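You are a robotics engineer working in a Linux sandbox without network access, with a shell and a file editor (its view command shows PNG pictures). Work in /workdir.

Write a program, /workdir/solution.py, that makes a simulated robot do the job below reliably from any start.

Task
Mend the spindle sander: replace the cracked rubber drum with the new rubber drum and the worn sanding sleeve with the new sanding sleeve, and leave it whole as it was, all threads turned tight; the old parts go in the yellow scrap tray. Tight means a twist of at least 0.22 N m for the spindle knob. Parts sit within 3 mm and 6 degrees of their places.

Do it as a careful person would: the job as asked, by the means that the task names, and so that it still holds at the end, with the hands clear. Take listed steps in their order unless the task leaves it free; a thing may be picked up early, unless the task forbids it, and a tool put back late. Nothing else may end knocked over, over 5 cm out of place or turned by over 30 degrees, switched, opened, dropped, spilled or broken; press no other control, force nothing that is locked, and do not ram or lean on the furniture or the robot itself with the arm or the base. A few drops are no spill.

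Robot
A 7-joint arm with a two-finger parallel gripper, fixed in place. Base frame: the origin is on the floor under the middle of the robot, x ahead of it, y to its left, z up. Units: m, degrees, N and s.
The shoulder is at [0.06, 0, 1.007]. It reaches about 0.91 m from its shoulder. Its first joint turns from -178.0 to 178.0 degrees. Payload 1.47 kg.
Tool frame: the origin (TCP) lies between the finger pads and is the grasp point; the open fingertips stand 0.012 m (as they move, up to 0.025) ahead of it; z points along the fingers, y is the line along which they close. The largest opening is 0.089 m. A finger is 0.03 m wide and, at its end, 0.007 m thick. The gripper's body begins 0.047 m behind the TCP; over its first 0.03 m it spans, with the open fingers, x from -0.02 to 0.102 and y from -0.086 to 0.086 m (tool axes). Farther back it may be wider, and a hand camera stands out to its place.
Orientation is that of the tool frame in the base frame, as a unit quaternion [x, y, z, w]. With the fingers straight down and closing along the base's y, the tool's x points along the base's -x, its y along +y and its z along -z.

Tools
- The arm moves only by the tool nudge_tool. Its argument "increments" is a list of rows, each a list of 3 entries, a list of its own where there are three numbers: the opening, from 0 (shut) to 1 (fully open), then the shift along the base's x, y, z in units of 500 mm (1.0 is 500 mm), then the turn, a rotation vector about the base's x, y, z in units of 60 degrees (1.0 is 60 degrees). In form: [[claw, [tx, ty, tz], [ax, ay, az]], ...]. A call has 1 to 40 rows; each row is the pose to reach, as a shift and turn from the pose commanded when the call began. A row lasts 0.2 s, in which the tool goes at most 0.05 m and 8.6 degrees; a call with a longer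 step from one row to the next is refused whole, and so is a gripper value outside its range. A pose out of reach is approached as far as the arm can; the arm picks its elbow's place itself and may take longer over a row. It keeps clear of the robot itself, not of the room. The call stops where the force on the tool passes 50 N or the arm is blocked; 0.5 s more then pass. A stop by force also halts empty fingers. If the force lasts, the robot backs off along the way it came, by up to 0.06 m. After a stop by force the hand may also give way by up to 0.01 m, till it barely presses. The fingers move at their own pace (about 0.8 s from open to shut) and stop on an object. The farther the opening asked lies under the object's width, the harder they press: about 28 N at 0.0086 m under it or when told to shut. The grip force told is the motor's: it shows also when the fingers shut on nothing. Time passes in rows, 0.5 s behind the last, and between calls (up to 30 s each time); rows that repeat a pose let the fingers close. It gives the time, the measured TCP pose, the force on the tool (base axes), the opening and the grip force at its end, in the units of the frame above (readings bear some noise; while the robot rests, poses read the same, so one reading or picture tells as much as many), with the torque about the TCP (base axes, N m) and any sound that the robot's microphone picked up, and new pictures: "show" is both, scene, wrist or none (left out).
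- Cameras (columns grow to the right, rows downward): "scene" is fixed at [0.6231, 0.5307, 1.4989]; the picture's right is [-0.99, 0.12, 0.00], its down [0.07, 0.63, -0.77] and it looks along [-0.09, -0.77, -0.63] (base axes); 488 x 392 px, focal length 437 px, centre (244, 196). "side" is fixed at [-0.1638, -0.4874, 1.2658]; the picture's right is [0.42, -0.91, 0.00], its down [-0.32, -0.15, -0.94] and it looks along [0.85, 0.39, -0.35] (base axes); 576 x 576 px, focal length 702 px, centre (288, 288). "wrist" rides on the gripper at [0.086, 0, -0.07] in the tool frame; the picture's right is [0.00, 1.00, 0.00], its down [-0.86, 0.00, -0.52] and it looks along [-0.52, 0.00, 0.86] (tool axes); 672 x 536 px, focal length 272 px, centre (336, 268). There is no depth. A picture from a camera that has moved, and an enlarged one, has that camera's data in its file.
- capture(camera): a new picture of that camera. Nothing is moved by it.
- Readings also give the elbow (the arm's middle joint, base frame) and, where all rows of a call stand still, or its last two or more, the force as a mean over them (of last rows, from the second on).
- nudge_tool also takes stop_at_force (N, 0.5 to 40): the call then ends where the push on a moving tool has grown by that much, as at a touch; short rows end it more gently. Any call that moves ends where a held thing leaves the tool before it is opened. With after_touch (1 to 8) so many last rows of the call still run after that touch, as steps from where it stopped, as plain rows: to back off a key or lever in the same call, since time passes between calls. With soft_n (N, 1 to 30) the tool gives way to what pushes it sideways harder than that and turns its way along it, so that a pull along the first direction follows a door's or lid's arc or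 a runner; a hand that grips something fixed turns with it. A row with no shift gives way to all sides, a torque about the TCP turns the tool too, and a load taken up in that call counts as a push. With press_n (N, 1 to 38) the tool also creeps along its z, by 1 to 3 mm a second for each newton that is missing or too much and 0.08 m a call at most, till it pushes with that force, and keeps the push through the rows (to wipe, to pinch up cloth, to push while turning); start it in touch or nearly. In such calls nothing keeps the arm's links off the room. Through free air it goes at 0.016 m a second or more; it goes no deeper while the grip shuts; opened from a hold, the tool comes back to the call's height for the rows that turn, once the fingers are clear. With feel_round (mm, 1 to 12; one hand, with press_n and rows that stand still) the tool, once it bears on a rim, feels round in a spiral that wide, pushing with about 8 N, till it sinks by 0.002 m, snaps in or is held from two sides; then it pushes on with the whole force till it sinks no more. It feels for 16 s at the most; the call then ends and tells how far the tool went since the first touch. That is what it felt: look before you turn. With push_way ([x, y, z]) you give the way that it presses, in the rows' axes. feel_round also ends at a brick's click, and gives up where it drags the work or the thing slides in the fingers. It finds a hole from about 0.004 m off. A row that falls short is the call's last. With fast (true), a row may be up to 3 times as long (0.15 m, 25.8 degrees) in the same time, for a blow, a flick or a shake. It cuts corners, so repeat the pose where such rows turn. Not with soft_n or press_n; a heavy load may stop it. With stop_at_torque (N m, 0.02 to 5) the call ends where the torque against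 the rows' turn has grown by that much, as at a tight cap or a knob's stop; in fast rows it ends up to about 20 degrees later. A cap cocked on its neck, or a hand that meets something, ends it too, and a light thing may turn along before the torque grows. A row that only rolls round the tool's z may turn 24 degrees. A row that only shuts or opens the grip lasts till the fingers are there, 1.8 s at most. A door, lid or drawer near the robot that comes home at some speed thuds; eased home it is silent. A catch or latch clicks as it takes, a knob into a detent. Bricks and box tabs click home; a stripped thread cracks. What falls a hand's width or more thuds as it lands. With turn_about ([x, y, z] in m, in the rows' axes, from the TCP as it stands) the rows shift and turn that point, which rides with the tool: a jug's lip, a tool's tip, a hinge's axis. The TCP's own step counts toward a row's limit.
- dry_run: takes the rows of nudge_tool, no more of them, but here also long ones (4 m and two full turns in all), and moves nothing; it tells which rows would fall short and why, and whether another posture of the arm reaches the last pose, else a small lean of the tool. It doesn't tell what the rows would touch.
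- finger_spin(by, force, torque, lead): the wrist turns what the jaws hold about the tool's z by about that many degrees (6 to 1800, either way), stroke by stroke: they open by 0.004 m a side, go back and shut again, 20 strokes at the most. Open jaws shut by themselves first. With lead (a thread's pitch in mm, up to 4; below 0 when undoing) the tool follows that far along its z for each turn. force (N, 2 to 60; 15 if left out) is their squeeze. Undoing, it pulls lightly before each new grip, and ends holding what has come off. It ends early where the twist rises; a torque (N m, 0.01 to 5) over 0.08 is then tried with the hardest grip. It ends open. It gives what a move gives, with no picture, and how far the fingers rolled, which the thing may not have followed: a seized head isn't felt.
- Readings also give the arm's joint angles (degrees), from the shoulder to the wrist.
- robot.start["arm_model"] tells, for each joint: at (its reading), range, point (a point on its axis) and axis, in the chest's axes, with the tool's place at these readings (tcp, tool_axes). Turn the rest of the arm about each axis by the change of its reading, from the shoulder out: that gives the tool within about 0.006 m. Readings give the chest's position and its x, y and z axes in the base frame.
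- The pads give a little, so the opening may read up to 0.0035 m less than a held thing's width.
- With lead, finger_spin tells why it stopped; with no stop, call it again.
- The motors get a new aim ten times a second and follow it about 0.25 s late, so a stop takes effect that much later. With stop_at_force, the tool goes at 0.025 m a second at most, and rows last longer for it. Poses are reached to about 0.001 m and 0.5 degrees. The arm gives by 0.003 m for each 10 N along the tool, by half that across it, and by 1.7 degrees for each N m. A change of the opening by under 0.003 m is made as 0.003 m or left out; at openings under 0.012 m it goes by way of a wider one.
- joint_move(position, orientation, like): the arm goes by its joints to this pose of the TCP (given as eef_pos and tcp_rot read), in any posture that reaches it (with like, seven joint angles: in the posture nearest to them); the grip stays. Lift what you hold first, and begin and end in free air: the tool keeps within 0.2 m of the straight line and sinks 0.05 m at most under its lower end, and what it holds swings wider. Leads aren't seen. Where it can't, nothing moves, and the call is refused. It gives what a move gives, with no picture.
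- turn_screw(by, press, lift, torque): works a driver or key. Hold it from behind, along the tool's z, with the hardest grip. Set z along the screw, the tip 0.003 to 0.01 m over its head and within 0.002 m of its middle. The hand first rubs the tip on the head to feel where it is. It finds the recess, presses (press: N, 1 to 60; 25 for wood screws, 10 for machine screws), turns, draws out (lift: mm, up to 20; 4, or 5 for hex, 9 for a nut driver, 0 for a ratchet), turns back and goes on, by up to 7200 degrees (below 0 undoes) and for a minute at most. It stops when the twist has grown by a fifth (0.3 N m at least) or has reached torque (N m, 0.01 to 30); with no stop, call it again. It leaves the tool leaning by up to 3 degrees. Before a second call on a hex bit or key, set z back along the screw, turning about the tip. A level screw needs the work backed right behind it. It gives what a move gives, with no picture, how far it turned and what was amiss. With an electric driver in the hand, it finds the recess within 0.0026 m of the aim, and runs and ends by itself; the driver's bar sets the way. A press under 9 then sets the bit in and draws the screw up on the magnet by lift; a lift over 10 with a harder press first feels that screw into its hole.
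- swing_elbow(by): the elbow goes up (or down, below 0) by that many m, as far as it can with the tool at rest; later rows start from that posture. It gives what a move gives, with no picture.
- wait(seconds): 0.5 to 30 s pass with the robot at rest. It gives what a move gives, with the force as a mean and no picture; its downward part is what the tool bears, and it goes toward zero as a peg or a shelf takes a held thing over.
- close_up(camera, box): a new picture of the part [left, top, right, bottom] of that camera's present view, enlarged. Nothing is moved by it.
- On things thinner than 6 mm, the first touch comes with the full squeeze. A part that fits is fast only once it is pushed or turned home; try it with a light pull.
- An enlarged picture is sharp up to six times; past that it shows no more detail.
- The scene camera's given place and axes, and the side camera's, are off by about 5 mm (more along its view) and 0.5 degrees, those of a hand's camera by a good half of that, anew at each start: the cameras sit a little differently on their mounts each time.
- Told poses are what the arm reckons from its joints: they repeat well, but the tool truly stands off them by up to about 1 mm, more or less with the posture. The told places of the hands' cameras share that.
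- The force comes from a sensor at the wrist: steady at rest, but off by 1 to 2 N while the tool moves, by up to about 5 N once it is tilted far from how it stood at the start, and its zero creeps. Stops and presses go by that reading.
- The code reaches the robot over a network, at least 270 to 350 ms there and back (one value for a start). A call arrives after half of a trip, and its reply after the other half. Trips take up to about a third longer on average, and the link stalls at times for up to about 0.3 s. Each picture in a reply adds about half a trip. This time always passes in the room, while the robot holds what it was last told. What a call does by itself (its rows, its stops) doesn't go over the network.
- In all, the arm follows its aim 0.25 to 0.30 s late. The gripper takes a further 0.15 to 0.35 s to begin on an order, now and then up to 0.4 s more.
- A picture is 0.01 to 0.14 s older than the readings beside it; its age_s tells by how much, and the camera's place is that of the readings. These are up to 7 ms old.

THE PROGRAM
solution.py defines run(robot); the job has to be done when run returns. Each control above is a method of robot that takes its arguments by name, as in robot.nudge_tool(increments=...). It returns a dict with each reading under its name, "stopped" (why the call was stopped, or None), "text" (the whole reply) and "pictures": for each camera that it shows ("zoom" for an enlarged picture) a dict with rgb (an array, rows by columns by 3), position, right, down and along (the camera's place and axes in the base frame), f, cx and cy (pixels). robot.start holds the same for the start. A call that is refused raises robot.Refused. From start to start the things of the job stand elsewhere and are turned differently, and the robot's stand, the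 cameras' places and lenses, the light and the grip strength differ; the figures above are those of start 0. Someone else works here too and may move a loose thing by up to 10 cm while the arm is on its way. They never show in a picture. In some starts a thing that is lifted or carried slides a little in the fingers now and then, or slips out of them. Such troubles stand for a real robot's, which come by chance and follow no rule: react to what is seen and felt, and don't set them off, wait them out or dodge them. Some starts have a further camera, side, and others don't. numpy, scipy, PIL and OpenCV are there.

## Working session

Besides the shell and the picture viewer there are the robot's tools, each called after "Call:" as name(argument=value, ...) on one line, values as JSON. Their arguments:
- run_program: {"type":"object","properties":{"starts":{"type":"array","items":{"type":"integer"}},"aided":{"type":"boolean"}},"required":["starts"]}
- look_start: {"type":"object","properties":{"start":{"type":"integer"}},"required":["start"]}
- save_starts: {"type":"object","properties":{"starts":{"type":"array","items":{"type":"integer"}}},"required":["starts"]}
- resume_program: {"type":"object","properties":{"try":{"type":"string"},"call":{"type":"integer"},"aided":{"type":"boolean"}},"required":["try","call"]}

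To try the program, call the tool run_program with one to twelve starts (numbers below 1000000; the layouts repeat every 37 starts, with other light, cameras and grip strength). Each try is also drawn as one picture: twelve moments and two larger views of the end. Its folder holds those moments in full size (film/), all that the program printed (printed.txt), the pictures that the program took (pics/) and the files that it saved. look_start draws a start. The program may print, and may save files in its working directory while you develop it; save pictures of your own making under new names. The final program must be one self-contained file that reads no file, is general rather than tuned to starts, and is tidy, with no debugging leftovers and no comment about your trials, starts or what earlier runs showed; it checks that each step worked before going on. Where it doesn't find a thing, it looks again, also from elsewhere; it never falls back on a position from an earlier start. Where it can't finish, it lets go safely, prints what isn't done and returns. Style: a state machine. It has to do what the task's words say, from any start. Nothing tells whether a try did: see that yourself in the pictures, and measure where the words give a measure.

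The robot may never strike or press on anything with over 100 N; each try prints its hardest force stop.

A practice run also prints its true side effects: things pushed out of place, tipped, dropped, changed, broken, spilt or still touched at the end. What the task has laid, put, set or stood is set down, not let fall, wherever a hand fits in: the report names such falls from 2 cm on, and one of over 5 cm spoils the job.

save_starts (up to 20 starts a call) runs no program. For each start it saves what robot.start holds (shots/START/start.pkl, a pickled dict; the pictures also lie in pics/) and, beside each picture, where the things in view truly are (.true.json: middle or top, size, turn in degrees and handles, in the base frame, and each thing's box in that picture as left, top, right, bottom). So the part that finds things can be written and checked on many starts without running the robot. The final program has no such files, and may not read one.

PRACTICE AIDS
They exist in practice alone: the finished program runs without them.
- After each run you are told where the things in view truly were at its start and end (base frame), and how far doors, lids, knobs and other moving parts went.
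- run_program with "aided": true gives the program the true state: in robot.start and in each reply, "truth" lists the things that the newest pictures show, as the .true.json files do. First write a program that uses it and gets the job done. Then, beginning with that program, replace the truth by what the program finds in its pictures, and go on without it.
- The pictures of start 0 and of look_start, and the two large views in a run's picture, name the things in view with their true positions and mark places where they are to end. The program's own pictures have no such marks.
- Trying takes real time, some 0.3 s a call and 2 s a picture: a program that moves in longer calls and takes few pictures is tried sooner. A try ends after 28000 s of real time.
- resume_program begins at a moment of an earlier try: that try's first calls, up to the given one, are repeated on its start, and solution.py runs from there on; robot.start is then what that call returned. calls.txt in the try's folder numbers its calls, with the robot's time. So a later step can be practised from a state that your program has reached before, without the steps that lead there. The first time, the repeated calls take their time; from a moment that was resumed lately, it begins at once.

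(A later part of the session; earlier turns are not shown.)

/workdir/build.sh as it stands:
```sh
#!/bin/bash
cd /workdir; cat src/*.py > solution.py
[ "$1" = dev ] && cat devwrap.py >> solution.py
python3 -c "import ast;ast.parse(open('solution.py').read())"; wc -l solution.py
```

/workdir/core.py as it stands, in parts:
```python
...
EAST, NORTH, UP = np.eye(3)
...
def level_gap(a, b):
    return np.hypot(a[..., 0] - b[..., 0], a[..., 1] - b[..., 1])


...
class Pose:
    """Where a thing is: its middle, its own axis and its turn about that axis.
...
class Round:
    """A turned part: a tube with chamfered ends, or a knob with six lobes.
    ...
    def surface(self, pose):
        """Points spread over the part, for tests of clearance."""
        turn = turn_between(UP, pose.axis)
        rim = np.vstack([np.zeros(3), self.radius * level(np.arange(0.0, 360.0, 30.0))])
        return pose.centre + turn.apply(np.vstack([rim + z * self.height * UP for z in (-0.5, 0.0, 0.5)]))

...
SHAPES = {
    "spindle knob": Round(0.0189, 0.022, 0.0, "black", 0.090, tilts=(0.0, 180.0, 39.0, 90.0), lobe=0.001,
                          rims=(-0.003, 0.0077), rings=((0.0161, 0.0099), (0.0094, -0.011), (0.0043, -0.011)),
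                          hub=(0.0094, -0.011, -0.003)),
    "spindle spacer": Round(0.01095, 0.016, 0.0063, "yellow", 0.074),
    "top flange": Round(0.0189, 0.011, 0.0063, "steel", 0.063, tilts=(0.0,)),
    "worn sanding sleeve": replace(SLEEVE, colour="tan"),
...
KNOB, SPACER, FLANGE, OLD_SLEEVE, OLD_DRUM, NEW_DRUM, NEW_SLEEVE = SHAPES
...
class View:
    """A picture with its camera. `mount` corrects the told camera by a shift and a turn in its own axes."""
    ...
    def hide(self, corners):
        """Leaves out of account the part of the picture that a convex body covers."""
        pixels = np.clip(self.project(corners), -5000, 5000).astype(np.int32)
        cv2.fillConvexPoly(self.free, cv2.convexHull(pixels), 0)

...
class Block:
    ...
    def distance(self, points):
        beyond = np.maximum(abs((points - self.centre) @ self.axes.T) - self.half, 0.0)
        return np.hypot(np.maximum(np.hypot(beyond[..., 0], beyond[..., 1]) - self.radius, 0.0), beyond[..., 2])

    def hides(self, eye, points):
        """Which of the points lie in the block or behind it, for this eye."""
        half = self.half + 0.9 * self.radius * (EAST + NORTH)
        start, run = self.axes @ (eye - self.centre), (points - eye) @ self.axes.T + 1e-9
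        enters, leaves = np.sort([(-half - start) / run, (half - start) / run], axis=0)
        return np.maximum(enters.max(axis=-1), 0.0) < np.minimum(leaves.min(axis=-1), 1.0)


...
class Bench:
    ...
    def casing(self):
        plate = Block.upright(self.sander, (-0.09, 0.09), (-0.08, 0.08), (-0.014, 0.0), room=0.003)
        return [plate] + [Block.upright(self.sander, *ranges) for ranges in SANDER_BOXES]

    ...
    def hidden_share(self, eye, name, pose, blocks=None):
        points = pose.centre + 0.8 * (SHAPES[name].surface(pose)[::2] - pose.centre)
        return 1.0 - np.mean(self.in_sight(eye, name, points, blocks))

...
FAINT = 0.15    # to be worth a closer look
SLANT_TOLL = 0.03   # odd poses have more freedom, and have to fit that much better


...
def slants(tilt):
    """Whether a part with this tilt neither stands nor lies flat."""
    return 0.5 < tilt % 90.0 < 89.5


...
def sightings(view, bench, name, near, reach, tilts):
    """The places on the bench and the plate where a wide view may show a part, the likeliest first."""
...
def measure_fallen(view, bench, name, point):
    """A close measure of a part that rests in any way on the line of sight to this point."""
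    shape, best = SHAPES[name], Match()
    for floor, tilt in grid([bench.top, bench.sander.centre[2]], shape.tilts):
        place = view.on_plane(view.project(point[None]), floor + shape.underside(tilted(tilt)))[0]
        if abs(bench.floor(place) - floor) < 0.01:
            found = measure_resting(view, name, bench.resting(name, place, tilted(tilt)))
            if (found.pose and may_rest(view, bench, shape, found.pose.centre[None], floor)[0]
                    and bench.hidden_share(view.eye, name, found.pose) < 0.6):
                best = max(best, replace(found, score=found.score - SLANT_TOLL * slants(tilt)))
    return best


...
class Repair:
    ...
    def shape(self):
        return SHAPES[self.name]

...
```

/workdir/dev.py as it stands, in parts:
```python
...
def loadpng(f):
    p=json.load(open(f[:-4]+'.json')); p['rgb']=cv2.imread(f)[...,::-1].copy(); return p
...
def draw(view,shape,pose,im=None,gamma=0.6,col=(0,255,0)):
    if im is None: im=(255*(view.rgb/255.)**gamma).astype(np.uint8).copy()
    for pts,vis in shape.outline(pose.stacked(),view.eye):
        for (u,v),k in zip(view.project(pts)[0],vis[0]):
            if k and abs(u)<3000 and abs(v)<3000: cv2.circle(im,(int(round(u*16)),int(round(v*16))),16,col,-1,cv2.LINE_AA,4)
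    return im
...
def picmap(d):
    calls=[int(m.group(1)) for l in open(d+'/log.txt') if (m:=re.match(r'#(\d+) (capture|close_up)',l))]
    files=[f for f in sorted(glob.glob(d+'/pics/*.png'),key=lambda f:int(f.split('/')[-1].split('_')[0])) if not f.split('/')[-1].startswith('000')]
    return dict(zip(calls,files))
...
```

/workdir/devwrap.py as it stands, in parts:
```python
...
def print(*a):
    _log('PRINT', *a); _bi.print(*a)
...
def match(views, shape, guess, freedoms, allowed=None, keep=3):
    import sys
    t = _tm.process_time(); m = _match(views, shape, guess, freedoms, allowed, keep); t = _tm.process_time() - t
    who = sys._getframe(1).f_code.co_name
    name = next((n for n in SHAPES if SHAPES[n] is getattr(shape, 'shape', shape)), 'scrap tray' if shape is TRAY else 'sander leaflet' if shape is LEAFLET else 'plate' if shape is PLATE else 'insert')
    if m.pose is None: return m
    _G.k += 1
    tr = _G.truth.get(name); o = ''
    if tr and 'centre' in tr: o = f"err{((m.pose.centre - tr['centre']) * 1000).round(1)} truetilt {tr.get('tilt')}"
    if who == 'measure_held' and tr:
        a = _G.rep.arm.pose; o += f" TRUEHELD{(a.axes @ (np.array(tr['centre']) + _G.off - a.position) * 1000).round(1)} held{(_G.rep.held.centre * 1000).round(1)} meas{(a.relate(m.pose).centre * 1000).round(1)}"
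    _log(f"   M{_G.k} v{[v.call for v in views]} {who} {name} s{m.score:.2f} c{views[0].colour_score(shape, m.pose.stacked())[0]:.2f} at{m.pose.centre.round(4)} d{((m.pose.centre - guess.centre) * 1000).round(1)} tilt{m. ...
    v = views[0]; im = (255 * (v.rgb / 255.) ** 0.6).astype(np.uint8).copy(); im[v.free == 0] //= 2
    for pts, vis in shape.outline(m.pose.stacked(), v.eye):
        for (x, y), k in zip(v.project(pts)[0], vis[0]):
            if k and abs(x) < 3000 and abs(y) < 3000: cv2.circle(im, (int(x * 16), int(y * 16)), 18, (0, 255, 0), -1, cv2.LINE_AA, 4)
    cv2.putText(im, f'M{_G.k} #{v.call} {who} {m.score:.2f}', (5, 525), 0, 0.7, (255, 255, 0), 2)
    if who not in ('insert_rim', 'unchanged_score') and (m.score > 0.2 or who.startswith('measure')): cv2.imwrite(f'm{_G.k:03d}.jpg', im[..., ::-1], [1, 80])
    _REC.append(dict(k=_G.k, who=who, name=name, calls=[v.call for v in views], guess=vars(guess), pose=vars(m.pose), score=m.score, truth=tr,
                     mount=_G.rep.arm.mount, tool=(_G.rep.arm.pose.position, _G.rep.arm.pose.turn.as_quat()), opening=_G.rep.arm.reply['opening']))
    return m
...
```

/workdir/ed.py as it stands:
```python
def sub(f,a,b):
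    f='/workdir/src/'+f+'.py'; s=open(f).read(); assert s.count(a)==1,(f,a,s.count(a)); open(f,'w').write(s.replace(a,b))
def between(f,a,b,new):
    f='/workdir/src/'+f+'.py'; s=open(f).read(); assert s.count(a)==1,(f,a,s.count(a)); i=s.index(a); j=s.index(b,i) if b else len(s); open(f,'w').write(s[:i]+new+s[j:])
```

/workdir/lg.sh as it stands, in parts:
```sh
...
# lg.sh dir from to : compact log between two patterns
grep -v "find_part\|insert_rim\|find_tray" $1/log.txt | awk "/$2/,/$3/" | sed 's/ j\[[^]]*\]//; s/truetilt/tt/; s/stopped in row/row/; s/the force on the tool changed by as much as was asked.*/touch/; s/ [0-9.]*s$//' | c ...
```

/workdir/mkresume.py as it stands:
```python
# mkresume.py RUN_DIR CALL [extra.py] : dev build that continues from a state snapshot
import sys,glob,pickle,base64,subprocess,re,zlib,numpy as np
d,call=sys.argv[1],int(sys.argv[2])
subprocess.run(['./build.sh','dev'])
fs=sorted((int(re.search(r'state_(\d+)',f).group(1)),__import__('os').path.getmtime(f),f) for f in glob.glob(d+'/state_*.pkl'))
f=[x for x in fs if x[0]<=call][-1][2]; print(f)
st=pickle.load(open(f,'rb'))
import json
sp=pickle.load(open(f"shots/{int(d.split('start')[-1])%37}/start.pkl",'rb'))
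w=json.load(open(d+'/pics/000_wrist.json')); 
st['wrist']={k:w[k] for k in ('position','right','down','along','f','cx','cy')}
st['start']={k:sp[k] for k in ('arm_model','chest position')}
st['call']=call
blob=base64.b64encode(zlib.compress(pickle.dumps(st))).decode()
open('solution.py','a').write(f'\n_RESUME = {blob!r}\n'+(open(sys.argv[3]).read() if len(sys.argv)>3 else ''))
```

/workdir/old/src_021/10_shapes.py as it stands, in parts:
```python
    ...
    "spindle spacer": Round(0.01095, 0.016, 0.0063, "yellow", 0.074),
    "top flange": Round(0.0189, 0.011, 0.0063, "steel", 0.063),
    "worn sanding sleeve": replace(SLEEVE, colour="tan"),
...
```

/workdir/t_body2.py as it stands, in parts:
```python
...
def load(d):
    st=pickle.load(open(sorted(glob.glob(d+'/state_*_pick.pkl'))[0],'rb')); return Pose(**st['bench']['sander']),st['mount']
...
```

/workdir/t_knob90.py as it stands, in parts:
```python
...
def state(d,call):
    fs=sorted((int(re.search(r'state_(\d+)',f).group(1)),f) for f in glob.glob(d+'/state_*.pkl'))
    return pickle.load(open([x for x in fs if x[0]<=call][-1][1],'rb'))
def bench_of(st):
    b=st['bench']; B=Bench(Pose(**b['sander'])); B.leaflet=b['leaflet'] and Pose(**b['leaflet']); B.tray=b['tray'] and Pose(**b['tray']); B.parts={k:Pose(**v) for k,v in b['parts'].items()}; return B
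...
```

View /workdir/runs/025_start139/film.png

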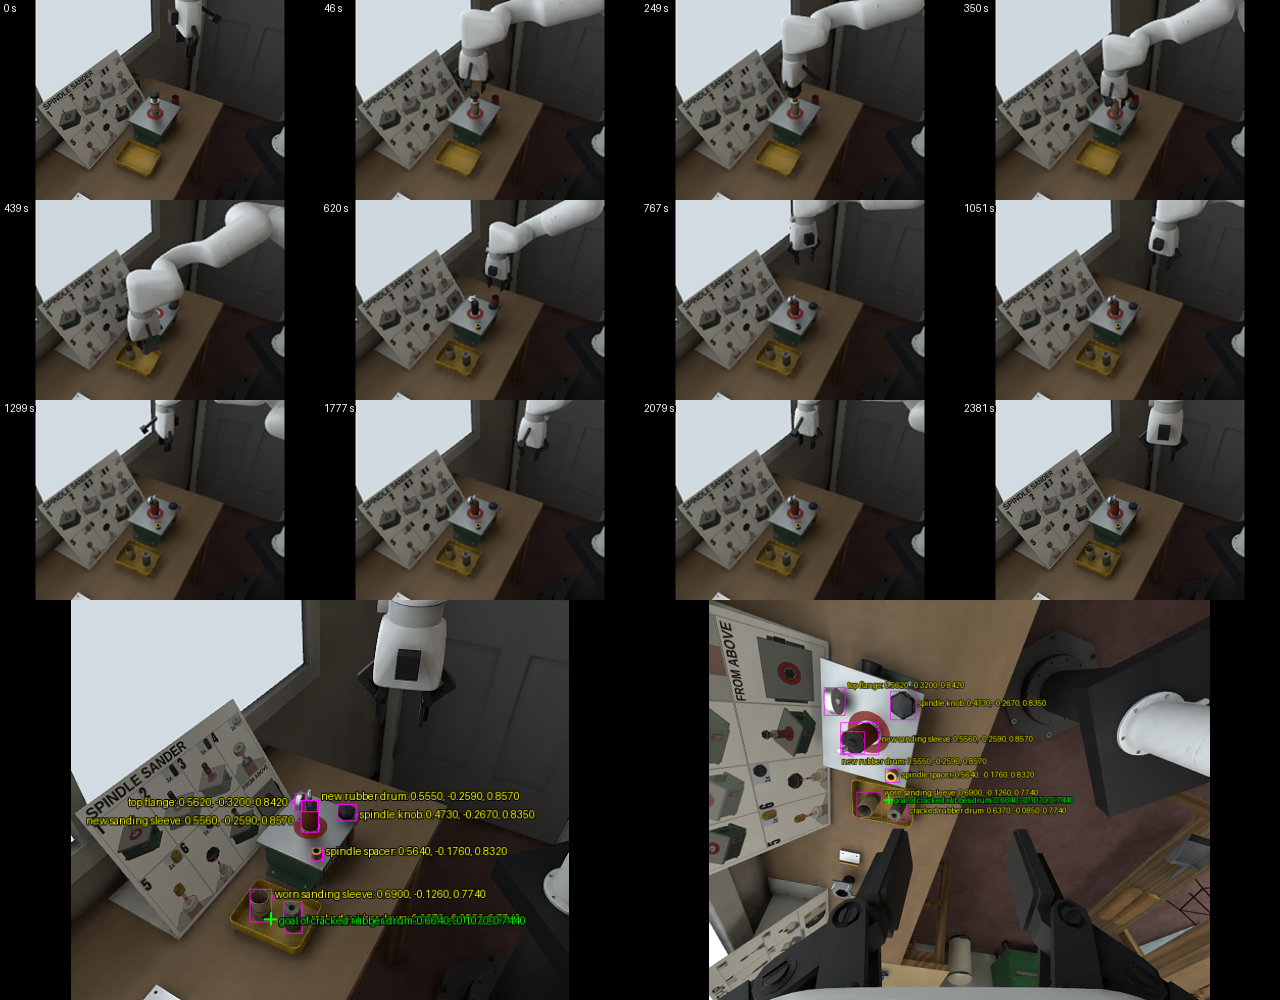

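```bash
cd /workdir && sed -n 505,560p runs/025_start139/log.txt | grep -v "find_tray" | sed 's/ j\[[^]]*\]//; s/truetilt/tt/' | cut -c1-250; cat ddata.py
```

```text
#290 close_up 
   M111 v[290] measure_held top flange s0.59 c0.94 at[ 0.5452 -0.3391  0.8656] d[0.4 0.4 0.3] tilt0.4 dt0.2 spin-7 err[-0.8 -0.1 -0.4] tt 0 TRUEHELD[-0.   0.4 22.3] held[ 0.   0.8 22. ] meas[-0.4  0.6 22.6] 0.3s
   M112 v[290] unchanged_score top flange s0.53 c0.92 at[ 0.5451 -0.3392  0.8658] d[0.3 0.2 0.5] tilt0.1 dt0.0 spin-7 err[-0.9 -0.2 -0.2] tt 0 0.0s
== PLACE top flange t=695.0 next call 291
   PLAN set_down cost0.00 at[ 0.554 -0.259  0.892] tilt0 roll90 lean0 0.0s
#291 698.4 nudge_ 13  p[0.5496, -0.3079, 0.9681] h-122 l0.2 F[0.7, 0.5, 0.6] Tz0.0 op0.026 g0.1 STOP stopped in row 8: the held thing left the tool; the commanded pose is now the measured one 
PRINT PLACE, top flange: it slipped out of the fingers
== RECOVER top flange t=698.4 next call 292
#292 699.9 nudge_ 1  p[0.5495, -0.3079, 0.9682] h-122 l0.1 F[-0.1, 0.3, 0.0] Tz-0.01 op0.0559 g0.1  
#293 701.0 nudge_ 1  p[0.5495, -0.3079, 0.9682] h-122 l0.1 F[-0.2, 0.3, -0.3] Tz-0.01 op0.0559 g0.1  
== SEARCH top flange t=701.0 next call 294
#294 703.1 nudge_ 6  p[0.5446, -0.2762, 1.0239] h-117 l0.1 F[0.1, 0.0, -0.2] Tz0.0 op0.0559 g0.1  
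#295 capture 
#296 close_up 
   M114 v[296] measure_on_spindle top flange s0.08 c0.12 at[ 0.554  -0.2583  0.8864] d[ -0.2   0.2 -12. ] tilt0.0 dt0.0 spin0 err[-8.  61.7 44.4] tt 90 0.2s
   M115 v[296] measure_caught top flange s0.13 c0.38 at[ 0.5507 -0.2596  0.8903] d[ -3.5  -1.1 -22.1] tilt14.1 dt14.1 spin0 err[-11.3  60.4  48.3] tt 90 0.2s
#297 706.6 nudge_ 3  p[0.5709, -0.274, 1.0236] h-122 l0.2 F[0.2, 0.6, 0.0] Tz-0.01 op0.0559 g0.1  
#298 capture 
   SIGHT v298 top flange [(0.17, [0.564, -0.32, 0.829], 0), (0.16, [0.503, -0.248, 0.829], 0), (0.16, [0.643, -0.256, 0.829], 0)] true ([0.562, -0.32, 0.842], 90) 0.4s
#299 close_up 
   M117 v[299] measure_resting top flange s0.10 c1.00 at[ 0.5772 -0.3156  0.7454] d[ 0.6 -3.5  0. ] tilt0.0 dt0.0 spin0 err[ 15.2   4.4 -96.6] tt 90 0.2s
   M118 v[299] measure_resting top flange s0.10 c1.00 at[ 0.5697 -0.3269  0.8294] d[ 5.6 -6.7  0. ] tilt0.0 dt0.0 spin0 err[  7.7  -6.9 -12.6] tt 90 0.1s
#300 close_up 
   M119 v[300] measure_resting top flange s0.06 c1.00 at[ 0.4931 -0.2228  0.7454] d[-2.4 -7.1  0. ] tilt0.0 dt0.0 spin0 err[-68.9  97.2 -96.6] tt 90 0.1s
   M120 v[300] measure_resting top flange s0.07 c1.00 at[ 0.4969 -0.2381  0.8294] d[-6.   9.4  0. ] tilt0.0 dt0.0 spin0 err[-65.1  81.9 -12.6] tt 90 0.1s
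#301 close_up 
   M121 v[301] measure_resting top flange s0.10 c1.00 at[ 0.6875 -0.226   0.7454] d[6.7 1.1 0. ] tilt0.0 dt0.0 spin0 err[125.5  94.  -96.6] tt 90 0.1s
   M122 v[301] measure_resting top flange s0.09 c1.00 at[ 0.6405 -0.2557  0.8294] d[-2.1  0.4  0. ] tilt0.0 dt0.0 spin0 err[ 78.5  64.3 -12.6] tt 90 0.1s
#302 715.5 nudge_ 20  p[0.537, -0.3287, 1.0236] h22 l0.4 F[0.2, 0.4, -0.3] Tz0.0 op0.0559 g0.0  
#303 717.8 nudge_ 7  p[0.5284, -0.3417, 1.0237] h58 l0.2 F[0.0, 0.5, -0.6] Tz0.0 op0.0559 g0.0  
#304 capture 
   SIGHT v304 top flange [(0.16, [0.556, -0.312, 0.829], 0)] true ([0.562, -0.32, 0.842], 90) 0.4s
#305 close_up 
   M123 v[305] measure_resting top flange s0.10 c1.00 at[ 0.5619 -0.3348  0.7454] d[10.6 -9.7  0. ] tilt0.0 dt0.0 spin0 err[ -0.1 -14.8 -96.6] tt 90 0.1s
   M124 v[305] measure_resting top flange s0.10 c1.00 at[ 0.5615 -0.3244  0.8294] d[  5.  -12.8   0. ] tilt0.0 dt0.0 spin0 err[ -0.5  -4.4 -12.6] tt 90 0.1s
#306 724.6 nudge_ 20  p[0.6134, -0.2913, 1.0244] h-90 l0.1 F[0.0, 0.0, 0.0] Tz-0.01 op0.0559 g0.0  
#307 726.7 nudge_ 6  p[0.6305, -0.2806, 1.0239] h-120 l0.2 F[0.1, 0.5, -0.1] Tz0.0 op0.0559 g0.0  
#308 capture 
   SIGHT v308 top flange [(0.17, [0.645, -0.256, 0.829], 0), (0.15, [0.55, -0.351, 0.829], 0)] true ([0.562, -0.32, 0.842], 90) 0.4s
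#309 close_up 
   M126 v[309] measure_resting top flange s0.13 c1.00 at[ 0.6705 -0.2235  0.7454] d[6.8 1.  0. ] tilt0.0 dt0.0 spin0 err[108.5  96.5 -96.6] tt 90 0.2s
   M127 v[309] measure_resting top flange s0.11 c1.00 at[ 0.6434 -0.2556  0.8294] d[-1.8  0.3  0. ] tilt0.0 dt0.0 spin0 err[ 81.4  64.4 -12.6] tt 90 0.1s
#310 close_up 
   M128 v[310] measure_resting top flange s0.14 c1.00 at[ 0.5364 -0.3576  0.7454] d[-0.9 -7.7  0. ] tilt0.0 dt0.0 spin0 err[-25.6 -37.6 -96.6] tt 90 0.2s
   M129 v[310] measure_resting top flange s0.12 c0.94 at[ 0.549  -0.3497  0.8294] d[-0.7  0.8  0. ] tilt0.0 dt0.0 spin0 err[-13.  -29.7 -12.6] tt 90 0.1s
#311 734.7 nudge_ 20  p[0.5988, -0.3356, 1.0242] h24 l0.1 F[-0.1, 0.1, 0.2] Tz-0.01 op0.0559 g0.0  
#312 737.0 nudge_ 7  p[0.5905, -0.3494, 1.0239] h60 l0.3 F[0.3, 0.4, 0.0] Tz0.0 op0.0559 g0.1  
#313 capture 
   SIGHT v313 top flange [(0.18, [0.545, -0.14, 0.745], 0), (0.17, [0.552, -0.348, 0.829], 0)] true ([0.562, -0.32, 0.842], 90) 0.5s
#314 close_up 
#315 close_up 
   M130 v[315] measure_resting top flange s0.12 c1.00 at[ 0.5238 -0.3797  0.7454] d[-2.  -8.3  0. ] tilt0.0 dt0.0 spin0 err[-38.2 -59.7 -96.6] tt 90 0.2s
   M131 v[315] measure_resting top flange s0.11 c1.00 at[ 0.5508 -0.3475  0.8294] d[-0.9  0.7  0. ] tilt0.0 dt0.0 spin0 err[-11.2 -27.5 -12.6] tt 90 0.1s
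from dev import *
def drops(pattern='runs/019_*'):
    for d in sorted(glob.glob(pattern)):
        pm=picmap(d)
        for r in pickle.load(open(d+'/data.pkl','rb')):
            r['dir']=d; r['wf']=pm[r['wide']]; r['zf']=pm[r['zoom']]; r['c']=np.array(r['truth']['centre'])+r['off']
            yield r
def benchof(r):
    b=Bench(Pose(**r['sander'])); b.tray=r['tray'] and Pose(**r['tray']); b.leaflet=r['leaflet'] and Pose(**r['leaflet'])
    b.parts={n:Pose(**p) for n,p in r['parts'].items()}; return b
def wide(r):
    v=View(loadpng(r['wf']),r['mount']); tool=toolof(r)
    for box in finger_boxes(r['opening'])+[PALM_BOX]: v.hide(tool.to_base(grid(*box)))
    return v
def zoom(r): return View(loadpng(r['zf']),r['mount'])
```

```bash
cd /workdir && cat > t_fl90.py <<'EOF'
from t_knob90 import *
import time
d='runs/025_start139'; pm=picmap(d); c=np.array([0.562,-0.32,0.8425]); st=state(d,294); b=bench_of(st); c=c+st['off']
SHAPES[FLANGE].tilts=(0.0,90.0)
log=open(d+'/log.txt').read()
calls=[int(x) for x in re.findall(r'SIGHT v(\d+) top flange',log) if 290<int(x)<380]
for k in calls:
    v=View(loadpng(pm[k]),st['mount']); t=time.time()
    S=sightings(v,b,FLANGE,c,0.2,[0.0,90.0])
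    print(k,f'hidden{b.hidden_share(v.eye,FLANGE,Pose(c,EAST)):.2f}',[(round(m.score,2),int(1000*level_gap(m.pose.centre,c)),round(m.pose.tilt)) for m in S[:5]],f'{time.time()-t:.1f}s')
ims=[]
for k in (299,305,310,315):
    v=View(loadpng(pm[k]),st['mount']); m=measure_fallen(v,b,FLANGE,c)
    print(k,m.score,m.pose and ((m.pose.centre-c).round(4),m.pose.axis.round(2)))
    ims.append(cv2.resize(draw(v,SHAPES[FLANGE],m.pose),(448,357))[...,::-1])
cv2.imwrite('v/a.jpg',np.vstack([np.hstack(ims[:2]),np.hstack(ims[2:])]))
EOF
OMP_NUM_THREADS=1 python3 t_fl90.py
```

```text
298 hidden0.00 [(0.36, 60, 90), (0.33, 58, 90), (0.3, 204, 90), (0.3, 97, 90), (0.29, 57, 90)] 2.3s
304 hidden0.00 [(0.31, 152, 90), (0.29, 47, 90), (0.28, 62, 90), (0.22, 49, 90), (0.21, 93, 90)] 2.1s
308 hidden0.00 [(0.44, 210, 90), (0.42, 68, 90), (0.4, 71, 90), (0.4, 40, 90), (0.39, 38, 90)] 2.3s
313 hidden0.00 [(0.36, 30, 90), (0.35, 54, 90), (0.35, 25, 90), (0.3, 69, 90), (0.29, 67, 90)] 2.3s
318 hidden0.00 [(0.36, 135, 90), (0.33, 126, 90), (0.31, 128, 90), (0.3, 136, 90), (0.24, 188, 90)] 2.1s
324 hidden0.15 [(0.41, 73, 90), (0.39, 51, 90), (0.3, 125, 90), (0.29, 13, 0), (0.29, 8, 90)] 2.5s
331 hidden0.00 [(0.43, 37, 90), (0.41, 28, 90), (0.39, 203, 90), (0.36, 64, 90), (0.34, 67, 90)] 2.2s
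338 hidden0.00 [(0.34, 80, 90), (0.34, 105, 90), (0.22, 93, 0), (0.2, 147, 90), (0.2, 80, 90)] 1.3s
342 hidden0.00 [(0.42, 97, 90), (0.42, 66, 90), (0.42, 79, 90), (0.32, 117, 90), (0.29, 128, 90)] 2.2s
348 hidden0.00 [(0.45, 108, 90), (0.18, 90, 0)] 0.8s
351 hidden0.00 [(0.28, 213, 90), (0.25, 173, 90), (0.24, 155, 90), (0.21, 152, 0), (0.19, 157, 0)] 1.5s
357 hidden0.00 [(0.53, 147, 90), (0.46, 57, 90), (0.4, 176, 90), (0.38, 200, 90), (0.34, 7, 90)] 2.1s
364 hidden0.25 [] 0.4s
367 hidden0.45 [(0.38, 47, 90), (0.38, 20, 90), (0.36, 125, 90), (0.31, 95, 90), (0.25, 174, 90)] 2.0s
374 hidden0.35 [(0.41, 53, 90), (0.41, 122, 90), (0.33, 183, 90), (0.33, 195, 90), (0.32, 4, 90)] 2.1s
299 0.5690849400210158 (array([ 0.0001, -0.0003,  0.0004]), array([ 0.84, -0.54,  0.  ]))
305 0.6080889993500403 (array([0.0005, 0.0002, 0.0004]), array([ 0.84, -0.54,  0.  ]))
310 0.5073604309039843 (array([0.0006, 0.    , 0.0004]), array([ 0.84, -0.55,  0.  ]))
315 0.5241715759766222 (array([0.0008, 0.0001, 0.0004]), array([ 0.84, -0.54,  0.  ]))
```

View /workdir/v/a.jpg

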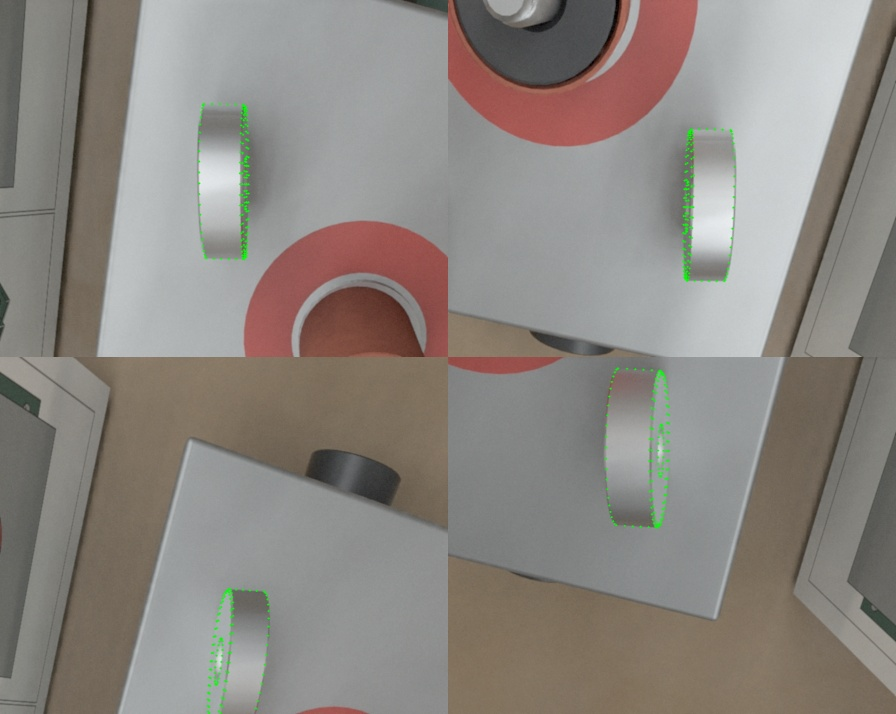

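```bash
cd /workdir && cat > t_fl90b.py <<'EOF'
from t_knob90 import *
import time
from multiprocessing import Pool
d='runs/025_start139'; pm=picmap(d); c=np.array([0.562,-0.32,0.8425]); st=state(d,294); b=bench_of(st); c=c+st['off']
SHAPES[FLANGE].tilts=(0.0,90.0)
R=[r for r in pickle.load(open(d+'/rec.pkl','rb')) if r['name']==FLANGE and r['who']=='measure_resting' and 296<r['calls'][0]<700]
seen={}
for r in R: seen.setdefault(r['calls'][0],r)
def one(k):
    v=View(loadpng(pm[k]),st['mount']); g=seen[k]['guess']['centre']
    points=SHAPES[FLANGE].surface(Pose(g))
    for block in b.casing():
        if block.hides(v.eye, points[block.distance(points) > 0.003]).any(): v.hide(block.corners)
    m=measure_fallen(v,b,FLANGE,g)
    return k,m.score,m.pose and int(1000*np.linalg.norm(m.pose.centre-c)),m.pose and round(m.pose.tilt),m.pose and vars(m.pose)
with Pool(2) as P: O=P.map(one,list(seen))
O=[o for o in O if o[2] is not None]
print(len(O)); print('true',sorted(round(o[1],2) for o in O if o[2]<5)); F=sorted([o for o in O if o[2]>=5],key=lambda o:-o[1]); print('false',[(o[0],round(o[1],2),o[2],o[3]) for o in F[:30]])
ims=[cv2.resize(draw(View(loadpng(pm[o[0]]),st['mount']),SHAPES[FLANGE],Pose(**o[4])),(336,268))[...,::-1] for o in F[:6]]
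cv2.imwrite('v/a.jpg',np.vstack([np.hstack(ims[:3]),np.hstack(ims[3:])]))
EOF
OMP_NUM_THREADS=1 python3 t_fl90b.py
```

```text
68
true []
false [(412, np.float64(0.35), 50, 90), (507, np.float64(0.35), 50, 90), (328, np.float64(0.35), 48, 90), (666, np.float64(0.28), 125, 90), (571, np.float64(0.27), 125, 90), (506, np.float64(0.27), 123, 90), (601, np.float64(0.23), 116, 90), (339, np.float64(0.23), 116, 90), (512, np.float64(0.22), 454, 90), (406, np.float64(0.22), 454, 90), (565, np.float64(0.22), 454, 90), (672, np.float64(0.22), 454, 90), (353, np.float64(0.22), 454, 90), (392, np.float64(0.21), 259, 90), (616, np.float64(0.21), 116, 90), (334, np.float64(0.2), 117, 90), (370, np.float64(0.2), 259, 90), (608, np.float64(0.2), 116, 90), (451, np.float64(0.2), 116, 90), (471, np.float64(0.19), 116, 90), (628, np.float64(0.19), 117, 90), (541, np.float64(0.16), 279, 90), (352, np.float64(0.15), 457, 90), (564, np.float64(0.15), 468, 90), (359, np.float64(0.14), 337, 90), (673, np.float64(0.14), 468, 90), (513, np.float64(0.14), 468, 90), (518, np.float64(0.14), 336, 90), (405, np.float64(0.14), 457, 90), (678, np.float64(0.14), 338, 90)]
```

View /workdir/v/a.jpg

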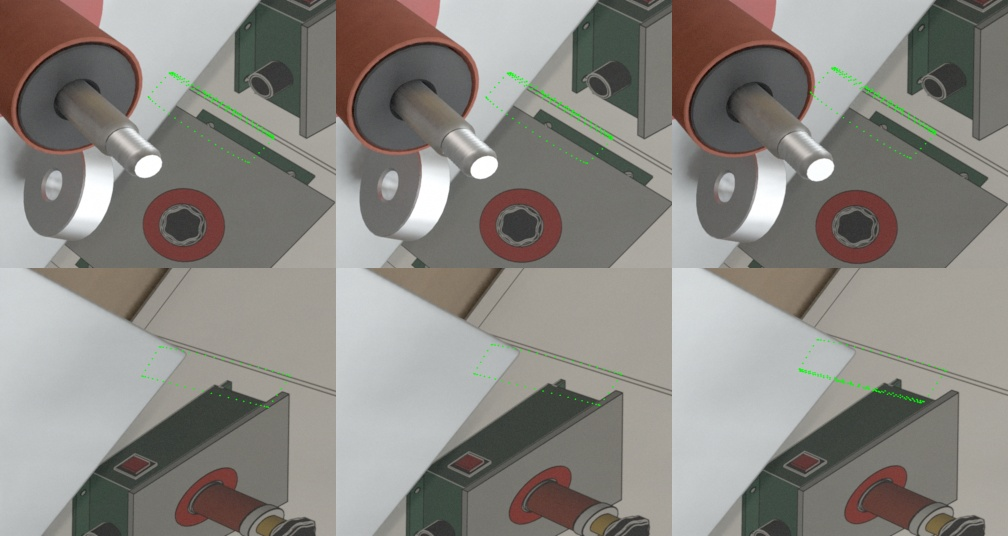

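```bash
cd /workdir && python3 - <<'EOF'
from ed import *
sub('10_shapes','''Round(0.0189, 0.011, 0.0063, "steel", 0.063, tilts=(0.0,)),''','''Round(0.0189, 0.011, 0.0063, "steel", 0.063),''')
EOF
sed -i 's/for r in R: seen.setdefault(r\[.calls.\]\[0\],r)/for r in R: seen[r["calls"][0]]=r/' t_fl90b.py && OMP_NUM_THREADS=1 python3 t_fl90b.py | cut -c1-600; cat t_drop.py t_dsum.py
```

```text
133
true [np.float64(0.29), np.float64(0.56), np.float64(0.56), np.float64(0.57), np.float64(0.57), np.float64(0.57), np.float64(0.58), np.float64(0.6), np.float64(0.61), np.float64(0.62)]
false [(463, np.float64(0.48), 42, 90), (620, np.float64(0.48), 41, 90), (332, np.float64(0.45), 47, 90), (472, np.float64(0.44), 47, 90), (614, np.float64(0.44), 81, 90), (606, np.float64(0.44), 46, 90), (450, np.float64(0.44), 47, 90), (613, np.float64(0.44), 46, 90), (629, np.float64(0.43), 47, 90), (457, np.float64(0.42), 46, 90), (473, np.float64(0.41), 7, 90), (335, np.float64(0.39), 11, 90), (607, np.float64(0.39), 10, 90), (452, np.float64(0.38), 10, 90), (630, np.float64(0.37), 9, 90), (485, np.float64(0.37), 30, 90), (644, np.float64(0.36), 30, 90), (583, np.float64(0.36), 30, 90), (
from ddata import *
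import time,sys
from multiprocessing import Pool
def one(r):
    n=r['name']; b=benchof(r); b.parts.pop(n,None); t=r['truth']
    if level_gap(r['c'],b.sander.centre)<0.012: return None
    w=wide(r); z=zoom(r); t0=time.process_time()
    S=sightings(w,b,n,r['point'],0.2,(0.0,) if SHAPES[n].lobe else (0.0,90.0)); t1=time.process_time()
    k=next((i for i,m in enumerate(S) if np.linalg.norm(w.project(m.pose.centre)-w.project(r['c']))*w.pixel_size(r['c'])<0.016),-1)
    p=S[k].pose.centre if k>=0 else r['c']
    sc=[measure_fallen(z,b,n,p)]
    m=max(sc); t2=time.process_time()
    im=np.zeros((9,9,3),np.uint8)
    cv2.putText(im,f"{r['dir'][-2:]} {r['zoom']} {t['tilt']} s{m.score:.2f}",(3,14),0,0.5,(255,255,0),1)
    return (f"{n[:12]:12} {r['dir'][-2:]} #{r['zoom']:3} tt{t['tilt']:3} rank{k:2}/{len(S):2} w{S[k].score if k>=0 else 0:.2f} other{max([x.score for i,x in enumerate(S) if i!=k],default=0):.2f} close {' '.join(f'{x.score:.2f}' for x in sc)} tilt{m.pose.tilt if m.pose else -1:.0f} err{((m.pose.centre-r['c'])*1000).round().astype(int) if m.pose else ''} {t1-t0:.0f}+{t2-t1:.0f}s",im,m.pose and vars(m.pose),m.score)
if __name__=='__main__':
    cv2.setNumThreads(1)
    R=[r for r in drops() if (r['truth']['tilt']%180>5 or r['dir'][-2:] in ('13','15') or r['name']==KNOB) and (len(sys.argv)<2 or sys.argv[1] in r['name'])]
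    with Pool(2) as P: O=P.map(one,R,1)
    for o in sorted(o[0] for o in O if o): print(o)
    pickle.dump([(r,o) for r,o in zip(R,O) if o],open('v/drop.pkl','wb'))
import re,sys
bad=0; oth=[]
for l in open(sys.argv[1]):
    m=re.search(r'rank *(-?\d+)/.* w([\d.]+) other([\d.]+) close ([\d.]+) tilt(-?\d+) err\[(.*)\]',l)
    if not m: print('NONE',l.strip()); continue
    e=max(abs(int(x)) for x in m.group(6).split()); oth.append(float(m.group(3)))
    if int(m.group(1)) not in (0,1,2,3) or float(m.group(4))<.4 or e>4: print(l.strip()); bad+=1
print(bad,sum(oth)/len(oth))
```

```bash
cd /workdir && python3 - <<'EOF'
from ed import *
sub('45_find','''SLANT_TOLL = 0.03   # odd poses have more freedom, and have to fit that much better
''','''
# How much better it has to be:
SLANT_TOLL = 0.03   # in an odd pose, which has more freedom
EDGE_TOLL = 0.13    # for a disc on its edge, which looks much like any straight line
''')
sub('45_find','''                best = max(best, replace(found, score=found.score - SLANT_TOLL * slants(tilt)))
''','''                on_edge = tilt == 90.0 and shape.height < shape.radius
                best = max(best, replace(found, score=found.score - SLANT_TOLL * slants(tilt) - EDGE_TOLL * on_edge))
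''')
EOF
cat > /tmp/x.py <<'EOF'
EOF
python3 mkresume.py runs/025_start139 293
```

```text
1946 solution.py
runs/025_start139/state_0293_search.pkl
```

Call:
resume_program(try="runs/025_start139", call=293, aided=true)

```text
start 139: the program ran to its end; ended at 1929 s after 554 calls; force stops 0; side effects: none; picture: runs/026_start139/film.png
truly, at the start (base frame, m): new rubber drum middle [0.584, -0.528, 0.77], turned 10.0 degrees; new sanding sleeve middle [0.429, -0.36, 0.77], turned 23.0 degrees; top flange middle [0.555, -0.258, 0.892], turned -135.0 degrees; spindle spacer middle [0.555, -0.258, 0.906], turned -135.0 degrees; spindle knob middle [0.555, -0.258, 0.925], turned -135.0 degrees; worn sanding sleeve middle [0.555, -0.258, 0.857], turned -135.0 degrees; yellow scrap tray top [0.664, -0.107, 0.744], turned -131.0 degrees
truly, at the end (base frame, m): new rubber drum middle [0.555, -0.259, 0.857], turned 17.0 degrees; new sanding sleeve middle [0.556, -0.259, 0.857], turned 51.0 degrees; top flange middle [0.427, -0.386, 0.758], turned -167.0 degrees; spindle spacer middle [0.564, -0.176, 0.832], turned -127.0 degrees; spindle knob middle [0.473, -0.267, 0.835], turned -154.0 degrees; cracked rubber drum middle [0.637, -0.085, 0.774], turned -100.0 degrees; worn sanding sleeve middle [0.69, -0.126, 0.774], turned -119.0 degrees; yellow scrap tray top [0.664, -0.107, 0.744], turned -131.0 degrees
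PICK, top flange: -0.011235955056179785 is not a number from 0 to 1
PICK, top flange: -0.011235955056179785 is not a number from 0 to 1
PICK, top flange: -0.011235955056179785 is not a number from 0 to 1
PICK, top flange: -0.011235955056179785 is not a number from 0 to 1
PICK, top flange: -0.011235955056179785 is not a number from 0 to 1
PICK, top flange: -0.011235955056179785 is not a number from 0 to 1
VERIFY, top flange: it is not where it was thought to be
PICK, top flange: it is not where it was thought to be
PICK, top flange: it is not where it was thought to be
SEARCH, top flange: it is not to be seen
SEARCH, top flange: it is not to be seen
SEARCH, top flange: it is not to be seen
SEARCH, top flange: it is not to be seen
Not done: the top flange is not fitted on the spindle.
Not done: the spindle spacer is not fitted on the spindle.
Not done: the spindle knob is not fitted on the spindle.
```

```bash
cd /workdir && grep -v "find_tray" runs/026_start139/log.txt | sed 's/ j\[[^]]*\]//; s/truetilt/tt/; s/stopped in row/row/; s/the force on the tool changed by as much as was asked.*/touch/; s/ [0-9.]*s$//' | grep "PRINT\|^==\|PLAN\|MOVED\|STOP" | cut -c1-170 | head -90
```

```text
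== SEARCH top flange t=0 next call 294
== PICK top flange t=706.4 next call 301
   PLAN grip cost6.43 at[ 0.561 -0.321  0.843] tilt90 roll90 lean0
   PLAN grip cost6.57 at[ 0.561 -0.321  0.843] tilt90 roll90 lean0
PRINT PICK, top flange: -0.011235955056179785 is not a number from 0 to 1
== RECOVER top flange t=732.7 next call 310
== SEARCH top flange t=735.6 next call 312
== PICK top flange t=738.3 next call 318
   PLAN grip cost6.57 at[ 0.562 -0.321  0.843] tilt90 roll-90 lean0
   PLAN grip cost6.58 at[ 0.562 -0.32   0.843] tilt90 roll-90 lean0
PRINT PICK, top flange: -0.011235955056179785 is not a number from 0 to 1
== RECOVER top flange t=776.5 next call 330
== SEARCH top flange t=779.4 next call 332
== PICK top flange t=782.1 next call 335
   PLAN grip cost6.88 at[ 0.562 -0.321  0.843] tilt90 roll-90 lean12
   PLAN grip cost6.94 at[ 0.562 -0.32   0.843] tilt90 roll-90 lean12
PRINT PICK, top flange: -0.011235955056179785 is not a number from 0 to 1
== RECOVER top flange t=807.5 next call 343
== SEARCH top flange t=810.5 next call 345
== PICK top flange t=813.2 next call 348
   PLAN grip cost6.95 at[ 0.562 -0.32   0.843] tilt90 roll90 lean-12
   PLAN grip cost6.93 at[ 0.561 -0.321  0.843] tilt90 roll90 lean-12
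PRINT PICK, top flange: -0.011235955056179785 is not a number from 0 to 1
== RECOVER top flange t=843.3 next call 357
== SEARCH top flange t=846.2 next call 359
== PICK top flange t=915.6 next call 394
   PLAN grip cost6.72 at[ 0.561 -0.32   0.843] tilt90 roll90 lean-24
   PLAN grip cost6.99 at[ 0.561 -0.321  0.843] tilt90 roll90 lean-24
PRINT PICK, top flange: -0.011235955056179785 is not a number from 0 to 1
== RECOVER top flange t=937.9 next call 402
== SEARCH top flange t=940.8 next call 404
== PICK top flange t=957.1 next call 413
   PLAN grip cost6.95 at[ 0.561 -0.321  0.843] tilt90 roll-90 lean28
   PLAN grip cost7.02 at[ 0.562 -0.32   0.843] tilt90 roll-90 lean28
PRINT PICK, top flange: -0.011235955056179785 is not a number from 0 to 1
== RECOVER top flange t=984.0 next call 423
== SEARCH top flange t=986.9 next call 425
== PICK top flange t=1000.9 next call 435
   PLAN grip cost7.09 at[ 0.561 -0.32   0.843] tilt90 roll1 lean-12
   PLAN grip cost7.13 at[ 0.562 -0.321  0.843] tilt90 roll-1 lean-12
== LIFT top flange t=1036.2 next call 447
== PLACE top flange t=1039.5 next call 449
   PLAN set_down cost6.58 at[ 0.427 -0.386  0.759] tilt90 roll29 lean-11
   PLAN set_down cost6.24 at[ 0.427 -0.386  0.759] tilt90 roll29 lean-11
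#454 1058.0 nudge_ 20 {'stop_at_force': 3.0} p[0.43, -0.3985, 0.7713] h-76 l11.4 F[-0.1, 0.3, -0.3] Tz0.01 op0.0376 g28.6 STOP row 20: touch
== VERIFY top flange t=1059.5 next call 456
PRINT VERIFY, top flange: it is not where it was thought to be
== RECOVER top flange t=1061.4 next call 459
== SEARCH top flange t=1065.0 next call 461
== PICK top flange t=1135.4 next call 497
   PLAN grip cost3.90 at[ 0.551 -0.367  0.843] tilt90 roll-7 lean55
PRINT PICK, top flange: it is not where it was thought to be
== RECOVER top flange t=1159.5 next call 505
== SEARCH top flange t=1163.3 next call 507
== PICK top flange t=1235.3 next call 543
   PLAN grip cost6.28 at[ 0.642 -0.277  0.843] tilt90 roll-70 lean0
   PLAN grip cost6.66 at[ 0.654 -0.262  0.843] tilt90 roll-68 lean0
   PLAN grip cost4.75 at[ 0.66  -0.256  0.843] tilt90 roll38 lean55
PRINT PICK, top flange: it is not where it was thought to be
== RECOVER top flange t=1278.7 next call 557
== SEARCH top flange t=1283.3 next call 559
PRINT SEARCH, top flange: it is not to be seen
== RECOVER top flange t=1449.1 next call 635
== SEARCH top flange t=1452.0 next call 637
PRINT SEARCH, top flange: it is not to be seen
== RECOVER top flange t=1599.4 next call 704
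== SEARCH top flange t=1607.2 next call 706
PRINT SEARCH, top flange: it is not to be seen
== RECOVER top flange t=1763.6 next call 777
== SEARCH top flange t=1766.5 next call 779
PRINT SEARCH, top flange: it is not to be seen
== GIVE_UP top flange t=1916.7 next call 845
PRINT Not done: the top flange is not fitted on the spindle.
PRINT Not done: the spindle spacer is not fitted on the spindle.
PRINT Not done: the spindle knob is not fitted on the spindle.
== LET_GO top flange t=1916.7 next call 845
== RETREAT top flange t=1925.3 next call 847
```

```bash
cd /workdir && sed -n '/^#454/,/^#470/p' runs/026_start139/log.txt | grep -v find_tray | sed 's/ j\[[^]]*\]//; s/truetilt/tt/' | cut -c1-200; k=$(sed -n '/^#456/,/^#460/p' runs/026_start139/log.txt | grep -o "M[0-9]* v.*measure_resting top" | head -1 | cut -d' ' -f1 | tr -d M); cp runs/026_start139/m$(printf %03d $k).jpg v/a.jpg
```

```text
#454 1058.0 nudge_ 20 {'stop_at_force': 3.0} p[0.43, -0.3985, 0.7713] h-76 l11.4 F[-0.1, 0.3, -0.3] Tz0.01 op0.0376 g28.6 STOP stopped in row 20: the force on the tool changed by as much as was asked;
#455 1059.5 nudge_ 1  p[0.4299, -0.3985, 0.7713] h-76 l11.4 F[0.1, 0.7, -0.4] Tz0.01 op0.0556 g0.0  
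== VERIFY top flange t=1059.5 next call 456
#456 1061.4 nudge_ 5  p[0.4299, -0.3979, 0.8436] h-76 l11.4 F[0.9, 0.6, -0.9] Tz0.03 op0.0556 g0.1  
#457 capture 
#458 close_up 
   M133 v[458] measure_resting top flange s0.11 c0.71 at[ 0.4244 -0.3777  0.7588] d[-2.3  7.9  0. ] tilt90.0 dt0.6 spin-77 err[-2.6  8.3  0.8] tt 90 0.3s
PRINT VERIFY, top flange: it is not where it was thought to be
== RECOVER top flange t=1061.4 next call 459
#459 1063.9 nudge_ 1  p[0.43, -0.398, 0.8434] h-76 l11.4 F[0.8, 0.5, -0.8] Tz0.02 op0.0556 g0.0  
#460 1065.0 nudge_ 1  p[0.4296, -0.3976, 0.8509] h-76 l11.4 F[0.6, 0.5, -0.2] Tz0.02 op0.0556 g0.0  
== SEARCH top flange t=1065.0 next call 461
#461 1069.6 nudge_ 18  p[0.4557, -0.3585, 1.0239] h-137 l0.2 F[0.4, 0.3, -0.6] Tz0.0 op0.0556 g0.2  
#462 capture 
   SIGHT v462 top flange [(0.17, [0.549, -0.213, 0.829], 0), (0.15, [0.54, -0.355, 0.829], 0), (0.15, [0.576, -0.413, 0.745], 0)] true ([0.427, -0.386, 0.758], 90) 0.3s
#463 close_up 
   M134 v[463] measure_resting top flange s0.11 c1.00 at[ 0.6085 -0.143   0.7454] d[9.4 4.3 0. ] tilt0.0 dt0.0 spin0 err[181.5 243.  -12.6] tt 90 0.1s
   M135 v[463] measure_resting top flange s0.34 c0.69 at[ 0.6053 -0.1674  0.7588] d[14.2 -9.6  0. ] tilt90.0 dt41.3 spin-41 err[178.3 218.6   0.8] tt 90 0.4s
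   M136 v[463] measure_resting top flange s0.10 c1.00 at[ 0.5471 -0.2129  0.8294] d[-1.7  0.4  0. ] tilt0.0 dt0.0 spin0 err[120.1 173.1  71.4] tt 90 0.1s
   M137 v[463] measure_resting top flange s0.32 c0.62 at[ 0.5443 -0.2372  0.8428] d[  3.4 -13.4   0. ] tilt90.0 dt41.1 spin-41 err[117.3 148.8  84.8] tt 90 0.4s
#464 close_up 
   M138 v[464] measure_resting top flange s0.11 c1.00 at[ 0.5922 -0.3446  0.7454] d[ 4.2 -9.9  0. ] tilt0.0 dt0.0 spin0 err[165.2  41.4 -12.6] tt 90 0.1s
   M139 v[464] measure_resting top flange s0.15 c1.00 at[ 0.5802 -0.3447  0.7588] d[-0.2 -6.8  0. ] tilt90.0 dt47.8 spin48 err[153.2  41.3   0.8] tt 90 0.4s
   M140 v[464] measure_resting top flange s0.09 c1.00 at[ 0.5425 -0.3562  0.8294] d[ 2.  -1.5  0. ] tilt0.0 dt0.0 spin0 err[115.5  29.8  71.4] tt 90 0.1s
   M141 v[464] measure_resting top flange s0.12 c1.00 at[ 0.5444 -0.3597  0.8428] d[11.5 -1.8  0. ] tilt90.0 dt46.2 spin-46 err[117.4  26.3  84.8] tt 90 0.4s
#465 close_up 
   M142 v[465] measure_resting top flange s0.09 c0.94 at[ 0.5803 -0.4053  0.7454] d[4.  7.3 0. ] tilt0.0 dt0.0 spin0 err[153.3 -19.3 -12.6] tt 90 0.1s
   M143 v[465] measure_resting top flange s0.18 c1.00 at[ 0.5783 -0.4167  0.7588] d[ 9.2 -4.   0. ] tilt90.0 dt55.4 spin55 err[151.3 -30.7   0.8] tt 90 0.4s
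#466 1079.8 nudge_ 20  p[0.4096, -0.4023, 1.0237] h7 l0.3 F[0.6, 0.4, -0.2] Tz0.0 op0.0556 g0.1  
#467 1082.1 nudge_ 7  p[0.3979, -0.4134, 1.0235] h43 l0.1 F[0.3, 0.8, -0.3] Tz-0.01 op0.0556 g0.1  
#468 capture 
   SIGHT v468 top flange [(0.2, [0.575, -0.362, 0.745], 0), (0.19, [0.578, -0.411, 0.745], 0), (0.18, [0.466, -0.273, 0.829], 0), (0.15, [0.512, -0.32, 0.829], 0)] true ([0.427, -0.386, 0.758], 90) 0.
#469 close_up 
   M144 v[469] measure_resting top flange s0.05 c0.21 at[ 0.5712 -0.3733  0.7454] d[ -3.7 -11.6   0. ] tilt0.0 dt0.0 spin0 err[144.2  12.7 -12.6] tt 90 0.1s
   M145 v[469] measure_resting top flange s0.09 c0.62 at[ 0.5838 -0.3762  0.7588] d[ 13.6 -14.8   0. ] tilt90.0 dt22.3 spin-22 err[156.8   9.8   0.8] tt 90 0.1s
   M146 v[469] measure_resting top flange s0.05 c0.00 at[ 0.5311 -0.3679  0.8294] d[-15.   -7.8   0. ] tilt0.0 dt0.0 spin0 err[104.1  18.1  71.4] tt 90 0.1s
   M147 v[469] measure_resting top flange s0.08 c0.31 at[ 0.5455 -0.3748  0.8428] d[  4.1 -15.    0. ] tilt90.0 dt41.9 spin-42 err[118.5  11.2  84.8] tt 90 0.2s
#470 close_up 
```

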